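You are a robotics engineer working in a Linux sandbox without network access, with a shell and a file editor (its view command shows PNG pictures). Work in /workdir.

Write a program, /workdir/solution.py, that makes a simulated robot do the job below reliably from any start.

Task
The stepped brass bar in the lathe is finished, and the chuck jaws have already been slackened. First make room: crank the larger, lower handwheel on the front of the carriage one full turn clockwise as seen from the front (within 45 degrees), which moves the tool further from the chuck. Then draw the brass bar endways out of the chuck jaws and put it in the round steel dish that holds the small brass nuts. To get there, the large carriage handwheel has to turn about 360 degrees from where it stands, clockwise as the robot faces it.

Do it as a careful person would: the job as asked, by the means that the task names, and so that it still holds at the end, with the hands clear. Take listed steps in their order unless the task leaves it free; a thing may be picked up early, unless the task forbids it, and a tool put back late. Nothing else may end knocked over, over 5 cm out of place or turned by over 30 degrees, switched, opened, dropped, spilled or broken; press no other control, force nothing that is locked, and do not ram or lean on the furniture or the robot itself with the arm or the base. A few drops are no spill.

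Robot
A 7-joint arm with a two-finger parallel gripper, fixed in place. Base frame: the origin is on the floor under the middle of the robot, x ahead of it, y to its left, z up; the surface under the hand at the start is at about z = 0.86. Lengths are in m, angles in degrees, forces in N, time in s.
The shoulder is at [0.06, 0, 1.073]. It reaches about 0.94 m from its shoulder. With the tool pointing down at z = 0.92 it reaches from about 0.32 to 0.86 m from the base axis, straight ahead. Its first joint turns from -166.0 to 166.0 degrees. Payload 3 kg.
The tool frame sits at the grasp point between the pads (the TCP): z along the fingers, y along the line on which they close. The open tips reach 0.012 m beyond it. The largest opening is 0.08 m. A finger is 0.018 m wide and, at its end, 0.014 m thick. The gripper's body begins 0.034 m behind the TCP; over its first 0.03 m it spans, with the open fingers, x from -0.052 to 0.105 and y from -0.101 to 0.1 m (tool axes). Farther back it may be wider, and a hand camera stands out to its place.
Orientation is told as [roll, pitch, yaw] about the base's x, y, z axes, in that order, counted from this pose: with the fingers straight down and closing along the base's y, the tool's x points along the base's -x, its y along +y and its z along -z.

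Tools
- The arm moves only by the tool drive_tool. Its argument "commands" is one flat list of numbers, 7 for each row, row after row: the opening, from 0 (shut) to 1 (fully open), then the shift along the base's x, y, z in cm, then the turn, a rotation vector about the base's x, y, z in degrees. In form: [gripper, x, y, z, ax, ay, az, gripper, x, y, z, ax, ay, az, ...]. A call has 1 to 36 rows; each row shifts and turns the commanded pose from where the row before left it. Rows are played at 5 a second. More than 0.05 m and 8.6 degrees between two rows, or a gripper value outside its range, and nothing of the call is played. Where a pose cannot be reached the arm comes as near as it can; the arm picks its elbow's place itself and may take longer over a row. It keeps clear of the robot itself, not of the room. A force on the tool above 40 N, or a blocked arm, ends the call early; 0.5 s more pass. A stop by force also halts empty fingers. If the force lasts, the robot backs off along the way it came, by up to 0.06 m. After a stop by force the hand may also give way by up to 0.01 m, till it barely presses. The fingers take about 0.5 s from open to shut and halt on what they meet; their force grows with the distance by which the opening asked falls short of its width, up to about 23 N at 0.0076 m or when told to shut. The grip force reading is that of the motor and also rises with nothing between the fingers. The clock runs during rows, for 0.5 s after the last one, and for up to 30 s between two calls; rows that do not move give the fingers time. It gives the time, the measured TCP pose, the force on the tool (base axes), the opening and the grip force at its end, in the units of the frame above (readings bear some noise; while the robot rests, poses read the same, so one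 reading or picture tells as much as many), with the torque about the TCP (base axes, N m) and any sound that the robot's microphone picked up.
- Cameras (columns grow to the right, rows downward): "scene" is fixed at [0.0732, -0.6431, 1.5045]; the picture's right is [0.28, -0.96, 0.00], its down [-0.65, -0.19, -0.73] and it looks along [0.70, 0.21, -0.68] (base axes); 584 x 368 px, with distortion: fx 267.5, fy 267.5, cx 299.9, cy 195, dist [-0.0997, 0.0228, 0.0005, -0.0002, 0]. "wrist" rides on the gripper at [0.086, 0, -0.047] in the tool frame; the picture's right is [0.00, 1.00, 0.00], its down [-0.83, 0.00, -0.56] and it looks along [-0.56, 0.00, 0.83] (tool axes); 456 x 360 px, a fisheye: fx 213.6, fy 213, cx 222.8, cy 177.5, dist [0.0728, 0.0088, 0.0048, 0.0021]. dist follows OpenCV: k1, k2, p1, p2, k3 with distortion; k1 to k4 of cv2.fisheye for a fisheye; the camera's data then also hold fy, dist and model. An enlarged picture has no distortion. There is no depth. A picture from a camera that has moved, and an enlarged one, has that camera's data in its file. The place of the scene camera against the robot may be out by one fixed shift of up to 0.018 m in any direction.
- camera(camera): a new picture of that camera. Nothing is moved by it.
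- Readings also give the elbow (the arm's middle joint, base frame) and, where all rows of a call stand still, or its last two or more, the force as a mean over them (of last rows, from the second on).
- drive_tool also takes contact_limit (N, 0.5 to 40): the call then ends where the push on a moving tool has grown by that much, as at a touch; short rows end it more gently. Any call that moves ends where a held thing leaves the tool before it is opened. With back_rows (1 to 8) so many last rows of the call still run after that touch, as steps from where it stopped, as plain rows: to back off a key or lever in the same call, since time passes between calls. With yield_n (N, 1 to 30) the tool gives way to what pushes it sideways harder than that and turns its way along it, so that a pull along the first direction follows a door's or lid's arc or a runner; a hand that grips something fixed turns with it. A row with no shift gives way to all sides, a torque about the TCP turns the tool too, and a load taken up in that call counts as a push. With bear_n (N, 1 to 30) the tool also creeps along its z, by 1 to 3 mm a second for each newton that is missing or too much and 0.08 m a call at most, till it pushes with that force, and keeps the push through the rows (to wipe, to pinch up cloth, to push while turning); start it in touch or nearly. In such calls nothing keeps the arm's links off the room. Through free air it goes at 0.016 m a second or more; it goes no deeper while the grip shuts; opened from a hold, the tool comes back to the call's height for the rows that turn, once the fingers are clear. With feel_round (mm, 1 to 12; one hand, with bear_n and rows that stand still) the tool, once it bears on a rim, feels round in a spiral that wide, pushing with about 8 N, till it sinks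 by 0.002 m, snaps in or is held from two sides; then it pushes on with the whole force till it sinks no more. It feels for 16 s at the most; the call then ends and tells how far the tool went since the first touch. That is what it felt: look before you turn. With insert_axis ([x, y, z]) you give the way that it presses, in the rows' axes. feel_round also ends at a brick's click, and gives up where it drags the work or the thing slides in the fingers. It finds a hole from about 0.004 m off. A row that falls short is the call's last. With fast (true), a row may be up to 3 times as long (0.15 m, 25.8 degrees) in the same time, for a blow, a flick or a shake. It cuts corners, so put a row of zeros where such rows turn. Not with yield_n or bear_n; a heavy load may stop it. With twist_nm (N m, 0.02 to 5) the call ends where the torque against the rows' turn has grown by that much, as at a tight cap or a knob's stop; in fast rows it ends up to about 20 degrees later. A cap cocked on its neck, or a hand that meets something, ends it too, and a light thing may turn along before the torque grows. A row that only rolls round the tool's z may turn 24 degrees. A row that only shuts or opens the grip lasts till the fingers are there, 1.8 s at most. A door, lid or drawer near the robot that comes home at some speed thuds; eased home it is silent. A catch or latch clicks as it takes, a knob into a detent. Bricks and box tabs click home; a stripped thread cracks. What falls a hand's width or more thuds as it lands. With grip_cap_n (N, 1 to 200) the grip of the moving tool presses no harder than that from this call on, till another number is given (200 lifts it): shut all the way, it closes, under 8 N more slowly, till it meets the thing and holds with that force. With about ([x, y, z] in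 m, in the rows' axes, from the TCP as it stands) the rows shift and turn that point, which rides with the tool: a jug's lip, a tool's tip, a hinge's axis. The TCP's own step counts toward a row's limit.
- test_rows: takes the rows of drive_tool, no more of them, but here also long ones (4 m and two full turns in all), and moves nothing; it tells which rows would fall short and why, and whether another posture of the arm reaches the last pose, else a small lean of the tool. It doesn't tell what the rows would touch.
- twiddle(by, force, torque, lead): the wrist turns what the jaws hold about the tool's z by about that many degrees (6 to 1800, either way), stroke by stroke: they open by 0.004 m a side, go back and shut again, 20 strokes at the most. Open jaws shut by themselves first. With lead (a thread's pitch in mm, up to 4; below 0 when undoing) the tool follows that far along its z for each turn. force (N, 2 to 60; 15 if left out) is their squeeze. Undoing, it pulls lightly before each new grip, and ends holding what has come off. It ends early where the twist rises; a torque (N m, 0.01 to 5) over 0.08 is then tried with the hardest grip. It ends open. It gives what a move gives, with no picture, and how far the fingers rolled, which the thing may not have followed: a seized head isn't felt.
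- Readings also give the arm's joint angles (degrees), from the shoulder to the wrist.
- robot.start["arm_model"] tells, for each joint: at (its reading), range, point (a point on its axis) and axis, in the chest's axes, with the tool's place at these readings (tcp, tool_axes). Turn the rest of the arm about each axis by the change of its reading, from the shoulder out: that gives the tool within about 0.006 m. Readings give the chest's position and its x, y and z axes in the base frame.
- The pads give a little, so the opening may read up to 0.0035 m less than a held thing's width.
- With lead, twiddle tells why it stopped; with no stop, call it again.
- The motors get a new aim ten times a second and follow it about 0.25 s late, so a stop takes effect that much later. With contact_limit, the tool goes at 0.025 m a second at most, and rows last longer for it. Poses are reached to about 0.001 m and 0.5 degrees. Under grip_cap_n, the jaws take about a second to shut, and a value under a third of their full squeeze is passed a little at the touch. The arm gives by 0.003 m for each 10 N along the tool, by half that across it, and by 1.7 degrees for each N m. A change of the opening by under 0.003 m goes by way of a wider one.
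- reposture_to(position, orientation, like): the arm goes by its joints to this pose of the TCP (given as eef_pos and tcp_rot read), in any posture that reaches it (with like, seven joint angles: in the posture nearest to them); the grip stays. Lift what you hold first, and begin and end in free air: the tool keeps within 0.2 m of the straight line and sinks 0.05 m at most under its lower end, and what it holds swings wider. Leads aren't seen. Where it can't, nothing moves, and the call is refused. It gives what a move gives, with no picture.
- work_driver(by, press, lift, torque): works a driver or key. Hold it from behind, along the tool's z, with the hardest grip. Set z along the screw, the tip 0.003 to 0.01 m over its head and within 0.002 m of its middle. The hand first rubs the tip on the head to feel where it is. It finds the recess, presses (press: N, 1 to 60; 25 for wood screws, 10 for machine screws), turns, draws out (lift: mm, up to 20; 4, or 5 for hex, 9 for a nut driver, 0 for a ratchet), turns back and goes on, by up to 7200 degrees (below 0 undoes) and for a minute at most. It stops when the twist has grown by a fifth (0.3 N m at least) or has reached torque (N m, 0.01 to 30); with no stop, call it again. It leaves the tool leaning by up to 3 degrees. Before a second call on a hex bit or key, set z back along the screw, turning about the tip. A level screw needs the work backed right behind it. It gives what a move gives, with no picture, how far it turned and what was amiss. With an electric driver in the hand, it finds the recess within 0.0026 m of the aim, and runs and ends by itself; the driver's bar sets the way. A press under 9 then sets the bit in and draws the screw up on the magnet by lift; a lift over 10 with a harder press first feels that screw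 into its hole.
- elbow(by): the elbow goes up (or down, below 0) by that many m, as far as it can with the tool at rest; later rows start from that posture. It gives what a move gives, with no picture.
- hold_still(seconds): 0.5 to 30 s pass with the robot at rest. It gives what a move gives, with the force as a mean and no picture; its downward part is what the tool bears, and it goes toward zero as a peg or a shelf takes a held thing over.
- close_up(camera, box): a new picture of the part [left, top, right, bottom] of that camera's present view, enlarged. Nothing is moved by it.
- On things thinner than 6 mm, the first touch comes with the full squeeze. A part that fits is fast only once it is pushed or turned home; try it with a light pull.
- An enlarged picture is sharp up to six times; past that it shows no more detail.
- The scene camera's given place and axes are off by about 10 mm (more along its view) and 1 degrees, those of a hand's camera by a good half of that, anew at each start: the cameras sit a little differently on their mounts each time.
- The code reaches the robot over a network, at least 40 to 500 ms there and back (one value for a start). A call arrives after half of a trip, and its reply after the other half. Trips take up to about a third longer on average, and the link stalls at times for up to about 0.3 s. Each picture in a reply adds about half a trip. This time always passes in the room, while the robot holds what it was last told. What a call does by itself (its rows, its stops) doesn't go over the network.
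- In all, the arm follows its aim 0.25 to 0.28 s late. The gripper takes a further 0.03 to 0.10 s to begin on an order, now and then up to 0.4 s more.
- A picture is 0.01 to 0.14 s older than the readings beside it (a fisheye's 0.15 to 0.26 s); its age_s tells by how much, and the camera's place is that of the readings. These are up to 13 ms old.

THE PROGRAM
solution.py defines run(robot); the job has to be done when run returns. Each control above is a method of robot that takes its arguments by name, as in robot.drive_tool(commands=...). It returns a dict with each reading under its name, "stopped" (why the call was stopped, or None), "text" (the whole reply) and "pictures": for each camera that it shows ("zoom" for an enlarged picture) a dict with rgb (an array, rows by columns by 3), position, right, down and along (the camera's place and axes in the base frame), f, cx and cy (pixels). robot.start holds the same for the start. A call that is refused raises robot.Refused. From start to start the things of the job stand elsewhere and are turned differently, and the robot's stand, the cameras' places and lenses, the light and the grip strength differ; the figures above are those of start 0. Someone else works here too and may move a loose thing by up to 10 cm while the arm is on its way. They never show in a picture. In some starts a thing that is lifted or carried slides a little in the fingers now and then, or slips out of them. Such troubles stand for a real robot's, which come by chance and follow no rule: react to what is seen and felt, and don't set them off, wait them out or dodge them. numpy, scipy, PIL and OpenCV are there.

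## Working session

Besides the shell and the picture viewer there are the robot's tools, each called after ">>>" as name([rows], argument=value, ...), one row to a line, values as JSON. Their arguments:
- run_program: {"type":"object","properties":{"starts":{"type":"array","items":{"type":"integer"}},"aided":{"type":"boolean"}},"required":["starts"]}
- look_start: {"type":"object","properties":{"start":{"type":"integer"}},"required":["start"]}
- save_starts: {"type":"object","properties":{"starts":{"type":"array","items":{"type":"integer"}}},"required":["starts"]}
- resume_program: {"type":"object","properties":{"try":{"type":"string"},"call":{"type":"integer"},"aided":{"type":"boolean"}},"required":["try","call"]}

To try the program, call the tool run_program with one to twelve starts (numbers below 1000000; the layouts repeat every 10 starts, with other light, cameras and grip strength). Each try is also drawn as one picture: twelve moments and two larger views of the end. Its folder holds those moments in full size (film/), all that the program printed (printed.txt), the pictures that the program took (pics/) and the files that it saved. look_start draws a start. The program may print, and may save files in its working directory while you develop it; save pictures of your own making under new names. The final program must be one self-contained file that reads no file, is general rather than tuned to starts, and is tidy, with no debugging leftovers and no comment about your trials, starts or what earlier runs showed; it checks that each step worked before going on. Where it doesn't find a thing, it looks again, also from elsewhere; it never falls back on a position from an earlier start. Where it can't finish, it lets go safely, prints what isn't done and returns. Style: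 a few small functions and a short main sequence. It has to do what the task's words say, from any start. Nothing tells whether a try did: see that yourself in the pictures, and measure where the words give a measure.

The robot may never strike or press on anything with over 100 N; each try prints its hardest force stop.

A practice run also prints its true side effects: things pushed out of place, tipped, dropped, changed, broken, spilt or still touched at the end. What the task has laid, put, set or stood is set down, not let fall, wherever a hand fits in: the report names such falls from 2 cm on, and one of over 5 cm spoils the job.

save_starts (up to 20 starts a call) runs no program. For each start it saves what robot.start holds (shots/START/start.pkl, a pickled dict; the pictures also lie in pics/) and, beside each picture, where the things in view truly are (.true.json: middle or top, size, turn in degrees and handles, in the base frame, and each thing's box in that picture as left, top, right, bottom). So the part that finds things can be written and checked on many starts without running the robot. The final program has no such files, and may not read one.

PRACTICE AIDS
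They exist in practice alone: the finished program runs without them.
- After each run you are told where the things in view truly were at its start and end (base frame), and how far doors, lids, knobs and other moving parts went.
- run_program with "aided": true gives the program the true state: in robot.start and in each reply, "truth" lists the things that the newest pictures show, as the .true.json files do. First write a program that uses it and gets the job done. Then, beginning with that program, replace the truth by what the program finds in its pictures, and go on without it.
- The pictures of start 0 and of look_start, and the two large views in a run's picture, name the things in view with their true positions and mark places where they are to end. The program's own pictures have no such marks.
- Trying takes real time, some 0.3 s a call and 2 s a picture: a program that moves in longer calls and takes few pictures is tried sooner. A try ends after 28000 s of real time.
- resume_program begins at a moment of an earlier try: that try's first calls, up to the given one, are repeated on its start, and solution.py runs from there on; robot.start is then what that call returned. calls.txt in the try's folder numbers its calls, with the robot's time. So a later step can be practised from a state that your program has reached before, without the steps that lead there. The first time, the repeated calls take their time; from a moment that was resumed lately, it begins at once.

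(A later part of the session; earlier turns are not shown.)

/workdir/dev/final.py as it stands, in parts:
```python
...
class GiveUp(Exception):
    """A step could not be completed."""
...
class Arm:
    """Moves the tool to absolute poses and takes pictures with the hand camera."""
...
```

>>> resume_program(try="060_start5591", call=54)

```text
start 5591: the program ran to its end; ended at 79 s after 1 calls; force stops 0; side effects: carriage wheel is still touched; picture: runs/063_start5591/film.png
truly, at the start (base frame, m): large carriage handwheel middle [0.64, 0.232, 0.92], turned to 1890.0 degrees (shut 0.0, open 360.0); steel parts dish middle [0.163, 0.33, 0.881], turned 40.0 degrees; cross slide handwheel middle [0.626, 0.197, 0.998], turned to 0.0 degrees (shut 0.0, open 360.0); tool post lever middle [0.673, 0.278, 1.101], turned to 0.0 degrees (shut 0.0, open 90.0); feed lever middle [0.704, 0.172, 0.93], turned to 0.0 degrees (shut 0.0, open 50.0); small top slide handwheel middle [0.781, 0.203, 1.033], turned to 0.0 degrees (shut 0.0, open 360.0); tailstock clamp lever middle [0.879, 0.123, 1.043], turned to 0.0 degrees (shut 0.0, open 60.0)
truly, at the end (base frame, m): large carriage handwheel middle [0.648, 0.224, 0.917], turned to 2100.5 degrees (shut 0.0, open 360.0); steel parts dish middle [0.163, 0.33, 0.881], turned 40.0 degrees; cross slide handwheel middle [0.634, 0.189, 0.998], turned to 0.1 degrees (shut 0.0, open 360.0); feed lever middle [0.712, 0.164, 0.93], turned to 0.1 degrees (shut 0.0, open 50.0); cross slide middle [0.727, 0.278, 1.004], slid to 0.0 (shut -0.02, open 0.012); lathe carriage middle [0.754, 0.291, 0.967], slid to 0.1167 (shut -0.024, open 0.13); top slide middle [0.712, 0.274, 1.038], slid to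 0.0 (shut -0.008, open 0.03); swarf-covered tool holder middle [0.678, 0.327, 1.073], turned -45.0 degrees; small top slide handwheel middle [0.79, 0.195, 1.033], turned to -0.0 degrees (shut 0.0, open 360.0); tool post lever middle [0.682, 0.27, 1.101], turned to 0.0 degrees (shut 0.0, open 90.0); tailstock quill middle [0.832, 0.243, 1.052], slid to 0.0 (shut 0.0, open 0.036); tailstock clamp lever middle [0.879, 0.123, 1.043], turned to 0.0 degrees (shut 0.0, open 60.0); tailstock middle [0.91, 0.169, 1.002], slid to -0.04 (shut -0.04, open 0.14); lathe chuck middle [0.563, 0.511, 1.052], turned to -0.0 degrees (shut 0.0, open 360.0); red stop button middle [0.392, 0.488, 0.932], slid to -0.0 (shut 0.0, open 0.005); direction switch middle [0.394, 0.486, 0.985], turned to 45.0 degrees (shut -45.0, open 45.0)
truly, parts that move: large carriage handwheel turns from 0 (shut) to 360 (open) degrees: 1890 at the start, 1889.9 to 2100.5 on the way, 2100.5 at the end; cross slide handwheel turns from 0 (shut) to 360 (open) degrees: 0 at the start, 0 to 0.1 on the way, 0.1 at the end; tool post lever turns from 0 (shut) to 90 (open) degrees: 0 at the start, 0 to 0 on the way, 0 at the end; feed lever turns from 0 (shut) to 50 (open) degrees: 0 at the start, 0 to 0.1 on the way, 0.1 at the end; small top slide handwheel turns from 0 (shut) to 360 (open) degrees: 0 at the start, 0 to 0 on the way, -0 at the end; tailstock clamp lever turns from 0 (shut) to 60 (open) degrees: 0 at the start, 0 to 0 on the way, 0 at the end; direction switch turns from -45 (shut) to 45 (open) degrees: 45 at the start, 45 to 45 on the way, 45 at the end; speed dial turns from -120 (shut) to 120 (open) degrees: 40 at the start, 40 to 40 on the way, 40 at the end
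time: 79.0
eef_pos: [0.6091, 0.2064, 0.893]
tcp_rot: [22.9, 54.2, -90.9]
force: [3.3, -2.5, 2.9]
ft_torque: [0.01, -0.06, -0.09]
gripper_width: 0.018
grasp_force: 3.4
joint angles: [1.6, 19.1, 13.2, 129.1, 106.4, 37.1, 19.8]
elbow: [0.2384, 0.0238, 1.3424]
joints allow a turn about the tool's z of: [100.0, -230.0]
chest position: [-0.0001, -0.0002, 1.0729]
chest axes: [[1.0, 0.0, -0.0001], [0.0, 1.0, 0.0001], [0.0001, -0.0001, 1.0]]
stopped: None
```

```bash
cd /workdir && cp dev/final.py solution.py && ls runs | tail -3
```

```text
061_start56238
062_start56238
063_start5591
```

```bash
cd /workdir && cp dev/final.py solution.py && cat >> solution.py <<'E'


_read = Arm.read
def _traced(self, reply, resync=False):
    ok = _read(self, reply, resync)
    if not ok or np.linalg.norm(self.force) > 11:
        print("ARRIVED" if ok else "NOT", reply.get("stopped"), "|", reply["text"][:600].replace("\n", " ; "))
    return ok
Arm.read = _traced
def draw_bar(arm, lathe):
    raise GiveUp("trace ends here")
E
```

```text
(no output)
```

>>> run_program(starts=[56238,5591], aided=true)

```text
start 56238: the program ran to its end; ended at 127 s after 85 calls; force stops 0; side effects: none; picture: runs/064_start56238/film.png
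truly, at the start (base frame, m): large carriage handwheel middle [0.428, 0.514, 0.92], turned to 1890.0 degrees (shut 0.0, open 360.0); steel parts dish middle [0.15, 0.481, 0.881], turned 69.0 degrees; tailstock clamp lever middle [0.667, 0.405, 1.043], turned to 0.0 degrees (shut 0.0, open 60.0); small top slide handwheel middle [0.569, 0.486, 1.033], turned to 0.0 degrees (shut 0.0, open 360.0); tailstock handwheel middle [0.752, 0.393, 1.054], turned to 0.0 degrees (shut 0.0, open 360.0); tool post lever middle [0.461, 0.561, 1.101], turned to 0.0 degrees (shut 0.0, open 90.0); cross slide handwheel middle [0.414, 0.48, 0.998], turned to 0.0 degrees (shut 0.0, open 360.0); tailstock quill middle [0.62, 0.526, 1.052], slid to 0.0 (shut 0.0, open 0.036); tailstock middle [0.698, 0.451, 1.002], slid to -0.04 (shut -0.04, open 0.14)
truly, at the end (base frame, m): large carriage handwheel middle [0.442, 0.5, 0.92], turned to 2249.6 degrees (shut 0.0, open 360.0); stepped brass bar middle [0.379, 0.766, 1.051], turned 45.0 degrees; steel parts dish middle [0.15, 0.481, 0.881], turned 69.0 degrees; tool post lever middle [0.475, 0.547, 1.101], turned to 0.0 degrees (shut 0.0, open 90.0); cross slide handwheel middle [0.428, 0.466, 0.998], turned to 0.2 degrees (shut 0.0, open 360.0); swarf-covered tool holder middle [0.472, 0.604, 1.073], turned -45.0 degrees; top slide middle [0.505, 0.55, 1.038], slid to -0.0 (shut -0.008, open 0.03); small top slide handwheel middle [0.584, 0.471, 1.033], turned to 0.0 degrees (shut 0.0, open 360.0); cross slide middle [0.521, 0.555, 1.004], slid to 0.0 (shut -0.02, open 0.012); feed lever middle [0.506, 0.441, 0.93], turned to 0.1 degrees (shut 0.0, open 50.0); tailstock quill middle [0.62, 0.526, 1.052], slid to 0.0 (shut 0.0,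 open 0.036); lathe carriage middle [0.548, 0.568, 0.967], slid to 0.125 (shut -0.024, open 0.13); tailstock clamp lever middle [0.667, 0.405, 1.043], turned to 0.0 degrees (shut 0.0, open 60.0); chuck jaw middle [0.362, 0.752, 1.045], slid to 0.0008 (shut -0.001, open 0.009); spare union nut middle [0.159, 0.505, 0.878], turned 69.0 degrees; chuck jaw middle [0.382, 0.771, 1.075], slid to 0.0008 (shut -0.001, open 0.009)
truly, parts that move: large carriage handwheel turns from 0 (shut) to 360 (open) degrees: 1890 at the start, 1890 to 2249.6 on the way, 2249.6 at the end; tailstock clamp lever turns from 0 (shut) to 60 (open) degrees: 0 at the start, 0 to 0 on the way, 0 at the end; small top slide handwheel turns from 0 (shut) to 360 (open) degrees: 0 at the start, 0 to 0 on the way, 0 at the end; tailstock handwheel turns from 0 (shut) to 360 (open) degrees: 0 at the start, 0 to 0 on the way, 0 at the end; tool post lever turns from 0 (shut) to 90 (open) degrees: 0 at the start, 0 to 0 on the way, 0 at the end; cross slide handwheel turns from 0 (shut) to 360 (open) degrees: 0 at the start, 0 to 0.2 on the way, 0.2 at the end; tailstock quill slides from 0 (shut) to 36 (open) mm: 0 at the start, 0 to 0 on the way, 0 at the end; tailstock slides from -40 (shut) to 140 (open) mm: -40 at the start, -40 to -40 on the way, -40 at the end
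Not done: draw the bar out of the chuck; lay the bar in the dish. Reason: trace ends here.

start 5591: the program ran to its end; ended at 128 s after 85 calls; force stops 0; side effects: none; picture: runs/064_start5591/film.png
truly, at the start (base frame, m): large carriage handwheel middle [0.64, 0.232, 0.92], turned to 1890.0 degrees (shut 0.0, open 360.0); steel parts dish middle [0.163, 0.33, 0.881], turned 40.0 degrees; cross slide handwheel middle [0.626, 0.197, 0.998], turned to 0.0 degrees (shut 0.0, open 360.0); tool post lever middle [0.673, 0.278, 1.101], turned to 0.0 degrees (shut 0.0, open 90.0); feed lever middle [0.704, 0.172, 0.93], turned to 0.0 degrees (shut 0.0, open 50.0); small top slide handwheel middle [0.781, 0.203, 1.033], turned to 0.0 degrees (shut 0.0, open 360.0); tailstock clamp lever middle [0.879, 0.123, 1.043], turned to 0.0 degrees (shut 0.0, open 60.0)
truly, at the end (base frame, m): large carriage handwheel middle [0.654, 0.217, 0.92], turned to 2253.2 degrees (shut 0.0, open 360.0); stepped brass bar middle [0.591, 0.483, 1.051], turned 45.0 degrees; steel parts dish middle [0.163, 0.33, 0.881], turned 40.0 degrees; tool post lever middle [0.688, 0.264, 1.101], turned to 0.0 degrees (shut 0.0, open 90.0); cross slide handwheel middle [0.64, 0.183, 0.998], turned to 0.2 degrees (shut 0.0, open 360.0); swarf-covered tool holder middle [0.684, 0.321, 1.073], turned -45.0 degrees; top slide middle [0.718, 0.268, 1.038], slid to -0.0 (shut -0.008, open 0.03); small top slide handwheel middle [0.796, 0.189, 1.033], turned to 0.0 degrees (shut 0.0, open 360.0); cross slide middle [0.733, 0.272, 1.004], slid to 0.0 (shut -0.02, open 0.012); feed lever middle [0.718, 0.158, 0.93], turned to 0.1 degrees (shut 0.0, open 50.0); tailstock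 quill middle [0.832, 0.243, 1.052], slid to 0.0 (shut 0.0, open 0.036); lathe carriage middle [0.76, 0.285, 0.967], slid to 0.1252 (shut -0.024, open 0.13); tailstock clamp lever middle [0.879, 0.123, 1.043], turned to 0.0 degrees (shut 0.0, open 60.0); chuck jaw middle [0.574, 0.469, 1.045], slid to 0.0008 (shut -0.001, open 0.009); chuck jaw middle [0.594, 0.489, 1.075], slid to 0.0008 (shut -0.001, open 0.009); lathe chuck middle [0.563, 0.511, 1.052], turned to -0.0 degrees (shut 0.0, open 360.0)
truly, parts that move: large carriage handwheel turns from 0 (shut) to 360 (open) degrees: 1890 at the start, 1890 to 2253.2 on the way, 2253.2 at the end; cross slide handwheel turns from 0 (shut) to 360 (open) degrees: 0 at the start, 0 to 0.2 on the way, 0.2 at the end; tool post lever turns from 0 (shut) to 90 (open) degrees: 0 at the start, 0 to 0 on the way, 0 at the end; feed lever turns from 0 (shut) to 50 (open) degrees: 0 at the start, 0 to 0.1 on the way, 0.1 at the end; small top slide handwheel turns from 0 (shut) to 360 (open) degrees: 0 at the start, 0 to 0 on the way, 0 at the end; tailstock clamp lever turns from 0 (shut) to 60 (open) degrees: 0 at the start, 0 to 0 on the way, 0 at the end; direction switch turns from -45 (shut) to 45 (open) degrees: 45 at the start, 45 to 45 on the way, 45 at the end; speed dial turns from -120 (shut) to 120 (open) degrees: 40 at the start, 40 to 40 on the way, 40 at the end
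Not done: draw the bar out of the chuck; lay the bar in the dish. Reason: trace ends here.
```

```bash
cd /workdir && cp dev/final.py solution.py
```

```text
(no output)
```

```bash
cd /workdir && cmp solution.py runs/060_start9036/solution.py && echo "identical to the tested file" && tail -15 solution.py
```

```text
identical to the tested file
    arm.move(arm.aim[0] + 0.08 * Z, contact_limit=5)


def run(robot):
    arm, lathe = Arm(robot), None
    to_do = ["crank the handwheel one turn", "draw the bar out of the chuck", "lay the bar in the dish"]
    try:
        lathe = crank(arm, survey(arm, locate_lathe(arm)))
        to_do.pop(0)
        draw_bar(arm, lathe)
        to_do.pop(0)
        deliver(arm, lathe)
    except (GiveUp, robot.Refused) as trouble:
        let_go(arm, lathe)
        print(f"Not done: {'; '.join(to_do)}. Reason: {trouble}.")
```

>>> run_program(starts=[298761,47388,613])

```text
start 298761: the program ran to its end; ended at 163 s after 117 calls; force stops 0; side effects: none; picture: runs/065_start298761/film.png
truly, at the start (base frame, m): large carriage handwheel middle [0.64, 0.231, 0.92], turned to 1890.0 degrees (shut 0.0, open 360.0); stepped brass bar middle [0.592, 0.483, 1.051], turned 45.0 degrees; steel parts dish middle [0.163, 0.33, 0.881], turned 40.0 degrees; tool post lever middle [0.673, 0.278, 1.101], turned to 0.0 degrees (shut 0.0, open 90.0); cross slide handwheel middle [0.626, 0.197, 0.998], turned to 0.0 degrees (shut 0.0, open 360.0); swarf-covered tool holder middle [0.67, 0.335, 1.073], turned -45.0 degrees; top slide middle [0.703, 0.282, 1.038], slid to -0.0 (shut -0.008, open 0.03)
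truly, at the end (base frame, m): large carriage handwheel middle [0.654, 0.217, 0.92], turned to 2251.1 degrees (shut 0.0, open 360.0); stepped brass bar middle [0.165, 0.336, 0.878], turned -179.0 degrees; steel parts dish middle [0.163, 0.33, 0.881], turned 40.0 degrees; spare union nut middle [0.154, 0.354, 0.878], turned 63.0 degrees; spare union nut middle [0.137, 0.328, 0.878], turned 86.0 degrees; spare union nut middle [0.183, 0.347, 0.878], turned 40.0 degrees; spare union nut middle [0.157, 0.305, 0.878], turned 109.0 degrees; spare union nut middle [0.186, 0.317, 0.878], turned 132.0 degrees; red isolator switch middle [0.139, 0.625, 0.93], turned to 90.0 degrees (shut 0.0, open 90.0); speed dial middle [0.34, 0.541, 0.987], turned to 40.0 degrees (shut -120.0, open 120.0); green start button middle [0.336, 0.546, 0.932], slid to -0.0 (shut 0.0, open 0.005); direction switch middle [0.394, 0.486, 0.985], turned to 45.0 degrees (shut -45.0, open 45.0); red stop button middle [0.392, 0.488, 0.932], slid to -0.0 (shut 0.0, open 0.005); chuck key middle [0.049, 0.698, 0.866], turned 137.0 degrees; clean spare tool holder middle [-0.003, 0.76, 0.897], turned -35.0 degrees; belt door middle [0.37, 0.711, 1.015], turned to 0.0 degrees (shut 0.0, open 88.0)
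truly, parts that move: large carriage handwheel turns from 0 (shut) to 360 (open) degrees: 1890 at the start, 1890 to 2251.1 on the way, 2251.1 at the end; tool post lever turns from 0 (shut) to 90 (open) degrees: 0 at the start, 0 to 0 on the way, 0 at the end; cross slide handwheel turns from 0 (shut) to 360 (open) degrees: 0 at the start, 0 to 0.2 on the way, 0.2 at the end; top slide slides from -8 (shut) to 30 (open) mm: -0 at the start, -0 to -0 on the way, -0 at the end; direction switch turns from -45 (shut) to 45 (open) degrees: 45 at the start, 45 to 45 on the way, 45 at the end; chuck jaw slides from -1 (shut) to 9 (open) mm: 0.8 at the start, 0.8 to 0.8 on the way, 0.8 at the end; lathe chuck turns from 0 (shut) to 360 (open) degrees: -0 at the start, -0 to -0 on the way, -0 at the end; red stop button slides from 0 (shut) to 5 (open) mm: -0 at the start, -0 to -0 on the way, -0 at the end

start 47388: the program ran to its end; ended at 165 s after 117 calls; force stops 0; side effects: none; picture: runs/065_start47388/film.png
truly, at the start (base frame, m): large carriage handwheel middle [0.428, 0.514, 0.92], turned to 1890.0 degrees (shut 0.0, open 360.0); stepped brass bar middle [0.379, 0.766, 1.051], turned 45.0 degrees; steel parts dish middle [0.15, 0.481, 0.881], turned 69.0 degrees; tool post lever middle [0.461, 0.561, 1.101], turned to 0.0 degrees (shut 0.0, open 90.0); cross slide handwheel middle [0.414, 0.48, 0.998], turned to 0.0 degrees (shut 0.0, open 360.0); spare union nut middle [0.157, 0.456, 0.878], turned 138.0 degrees; spare union nut middle [0.176, 0.48, 0.878], turned 161.0 degrees; spare union nut middle [0.128, 0.466, 0.878], turned 115.0 degrees; spare union nut middle [0.159, 0.505, 0.878], turned 69.0 degrees; spare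 union nut middle [0.13, 0.497, 0.878], turned 92.0 degrees; swarf-covered tool holder middle [0.458, 0.618, 1.073], turned -45.0 degrees; top slide middle [0.491, 0.565, 1.038], slid to -0.0 (shut -0.008, open 0.03); cross slide middle [0.506, 0.569, 1.004], slid to 0.0 (shut -0.02, open 0.012); chuck jaw middle [0.362, 0.752, 1.045], slid to 0.0008 (shut -0.001, open 0.009)
truly, at the end (base frame, m): large carriage handwheel middle [0.442, 0.5, 0.92], turned to 2250.2 degrees (shut 0.0, open 360.0); stepped brass bar middle [0.144, 0.472, 0.878], turned 82.0 degrees; steel parts dish middle [0.15, 0.481, 0.881], turned 69.0 degrees; spare union nut middle [0.13, 0.497, 0.878], turned 92.0 degrees; spare union nut middle [0.159, 0.505, 0.878], turned 69.0 degrees; spare union nut middle [0.128, 0.466, 0.878], turned 116.0 degrees; spare union nut middle [0.176, 0.48, 0.878], turned 161.0 degrees; spare union nut middle [0.157, 0.456, 0.878], turned 138.0 degrees; direction switch middle [0.182, 0.769, 0.985], turned to 45.0 degrees (shut -45.0, open 45.0); red stop button middle [0.18, 0.771, 0.932], slid to -0.0 (shut 0.0, open 0.005); speed dial middle [0.128, 0.824, 0.987], turned to 40.0 degrees (shut -120.0, open 120.0); green start button middle [0.124, 0.829, 0.932], slid to -0.0 (shut 0.0, open 0.005); chuck jaw middle [0.362, 0.752, 1.045], slid to 0.0008 (shut -0.001, open 0.009); cross slide handwheel middle [0.428, 0.466, 0.998], turned to 0.2 degrees (shut 0.0, open 360.0); lathe chuck middle [0.351, 0.793, 1.052], turned to -0.0 degrees (shut 0.0, open 360.0); chuck jaw middle [0.382, 0.771, 1.075], slid to 0.0008 (shut -0.001, open 0.009)
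truly, parts that move: large carriage handwheel turns from 0 (shut) to 360 (open) degrees: 1890 at the start, 1889 to 2250.2 on the way, 2250.2 at the end; tool post lever turns from 0 (shut) to 90 (open) degrees: 0 at the start, 0 to 0 on the way, 0 at the end; cross slide handwheel turns from 0 (shut) to 360 (open) degrees: 0 at the start, 0 to 0.2 on the way, 0.2 at the end; top slide slides from -8 (shut) to 30 (open) mm: -0 at the start, -0 to -0 on the way, -0 at the end; cross slide slides from -20 (shut) to 12 (open) mm: 0 at the start, 0 to 0 on the way, 0 at the end; chuck jaw slides from -1 (shut) to 9 (open) mm: 0.8 at the start, 0.8 to 0.8 on the way, 0.8 at the end; direction switch turns from -45 (shut) to 45 (open) degrees: 45 at the start, 45 to 45 on the way, 45 at the end; lathe chuck turns from 0 (shut) to 360 (open) degrees: -0 at the start, -0 to -0 on the way, -0 at the end

start 613: the program ran to its end; ended at 158 s after 117 calls; force stops 0; side effects: none; picture: runs/065_start613/film.png
truly, at the start (base frame, m): large carriage handwheel middle [0.616, -0.289, 0.92], turned to 1890.0 degrees (shut 0.0, open 360.0); stepped brass bar middle [0.76, -0.077, 1.051], turned 0.0 degrees; steel parts dish middle [0.448, 0.032, 0.881], turned -24.0 degrees; speed dial middle [0.623, 0.142, 0.987], turned to 40.0 degrees (shut -120.0, open 120.0); black rubber mat middle [0.766, 0.101, 1.127], turned -90.0 degrees; direction switch middle [0.622, 0.065, 0.985], turned to 45.0 degrees (shut -45.0, open 45.0); green start button middle [0.624, 0.148, 0.932], slid to -0.0 (shut 0.0, open 0.005); red stop button middle [0.623, 0.068, 0.932], slid to -0.0 (shut 0.0, open 0.005); red isolator switch middle [0.54, 0.344, 0.93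], turned to 90.0 degrees (shut 0.0, open 90.0); belt door middle [0.764, 0.241, 1.015], turned to 0.0 degrees (shut 0.0, open 88.0); spare union nut middle [0.435, 0.054, 0.878], turned 22.0 degrees; lathe chuck middle [0.759, -0.038, 1.052], turned to -0.0 degrees (shut 0.0, open 360.0); spare union nut middle [0.423, 0.026, 0.878], turned 45.0 degrees
truly, at the end (base frame, m): large carriage handwheel middle [0.616, -0.309, 0.92], turned to 2252.8 degrees (shut 0.0, open 360.0); stepped brass bar middle [0.444, 0.021, 0.878], turned -131.0 degrees; steel parts dish middle [0.448, 0.032, 0.881], turned -24.0 degrees; speed dial middle [0.623, 0.142, 0.987], turned to 40.0 degrees (shut -120.0, open 120.0); spare union nut middle [0.435, 0.054, 0.878], turned 22.0 degrees; spare union nut middle [0.465, 0.051, 0.878], turned -1.0 degrees; direction switch middle [0.622, 0.065, 0.985], turned to 45.0 degrees (shut -45.0, open 45.0); spare union nut middle [0.422, 0.026, 0.878], turned 46.0 degrees; spare union nut middle [0.472, 0.021, 0.878], turned -24.0 degrees; spare union nut middle [0.443, 0.003, 0.878], turned 65.0 degrees; green start button middle [0.624, 0.148, 0.932], slid to -0.0 (shut 0.0, open 0.005); red stop button middle [0.623, 0.068, 0.932], slid to -0.0 (shut 0.0, open 0.005); red isolator switch middle [0.54, 0.344, 0.93], turned to 90.0 degrees (shut 0.0, open 90.0); black rubber mat middle [0.766, 0.101, 1.127], turned -90.0 degrees; belt door middle [0.764, 0.241, 1.015], turned to 0.0 degrees (shut 0.0, open 88.0); lathe chuck middle [0.759, -0.038, 1.052], turned to -0.0 degrees (shut 0.0, open 360.0)
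truly, parts that move: large carriage handwheel turns from 0 (shut) to 360 (open) degrees: 1890 at the start, 1890 to 2252.8 on the way, 2252.8 at the end; speed dial turns from -120 (shut) to 120 (open) degrees: 40 at the start, 40 to 40 on the way, 40 at the end; direction switch turns from -45 (shut) to 45 (open) degrees: 45 at the start, 45 to 45 on the way, 45 at the end; green start button slides from 0 (shut) to 5 (open) mm: -0 at the start, -0 to -0 on the way, -0 at the end; red stop button slides from 0 (shut) to 5 (open) mm: -0 at the start, -0 to -0 on the way, -0 at the end; red isolator switch turns from 0 (shut) to 90 (open) degrees: 90 at the start, 90 to 90 on the way, 90 at the end; belt door turns from 0 (shut) to 88 (open) degrees: 0 at the start, 0 to 0 on the way, 0 at the end; lathe chuck turns from 0 (shut) to 360 (open) degrees: -0 at the start, -0 to -0 on the way, -0 at the end
```

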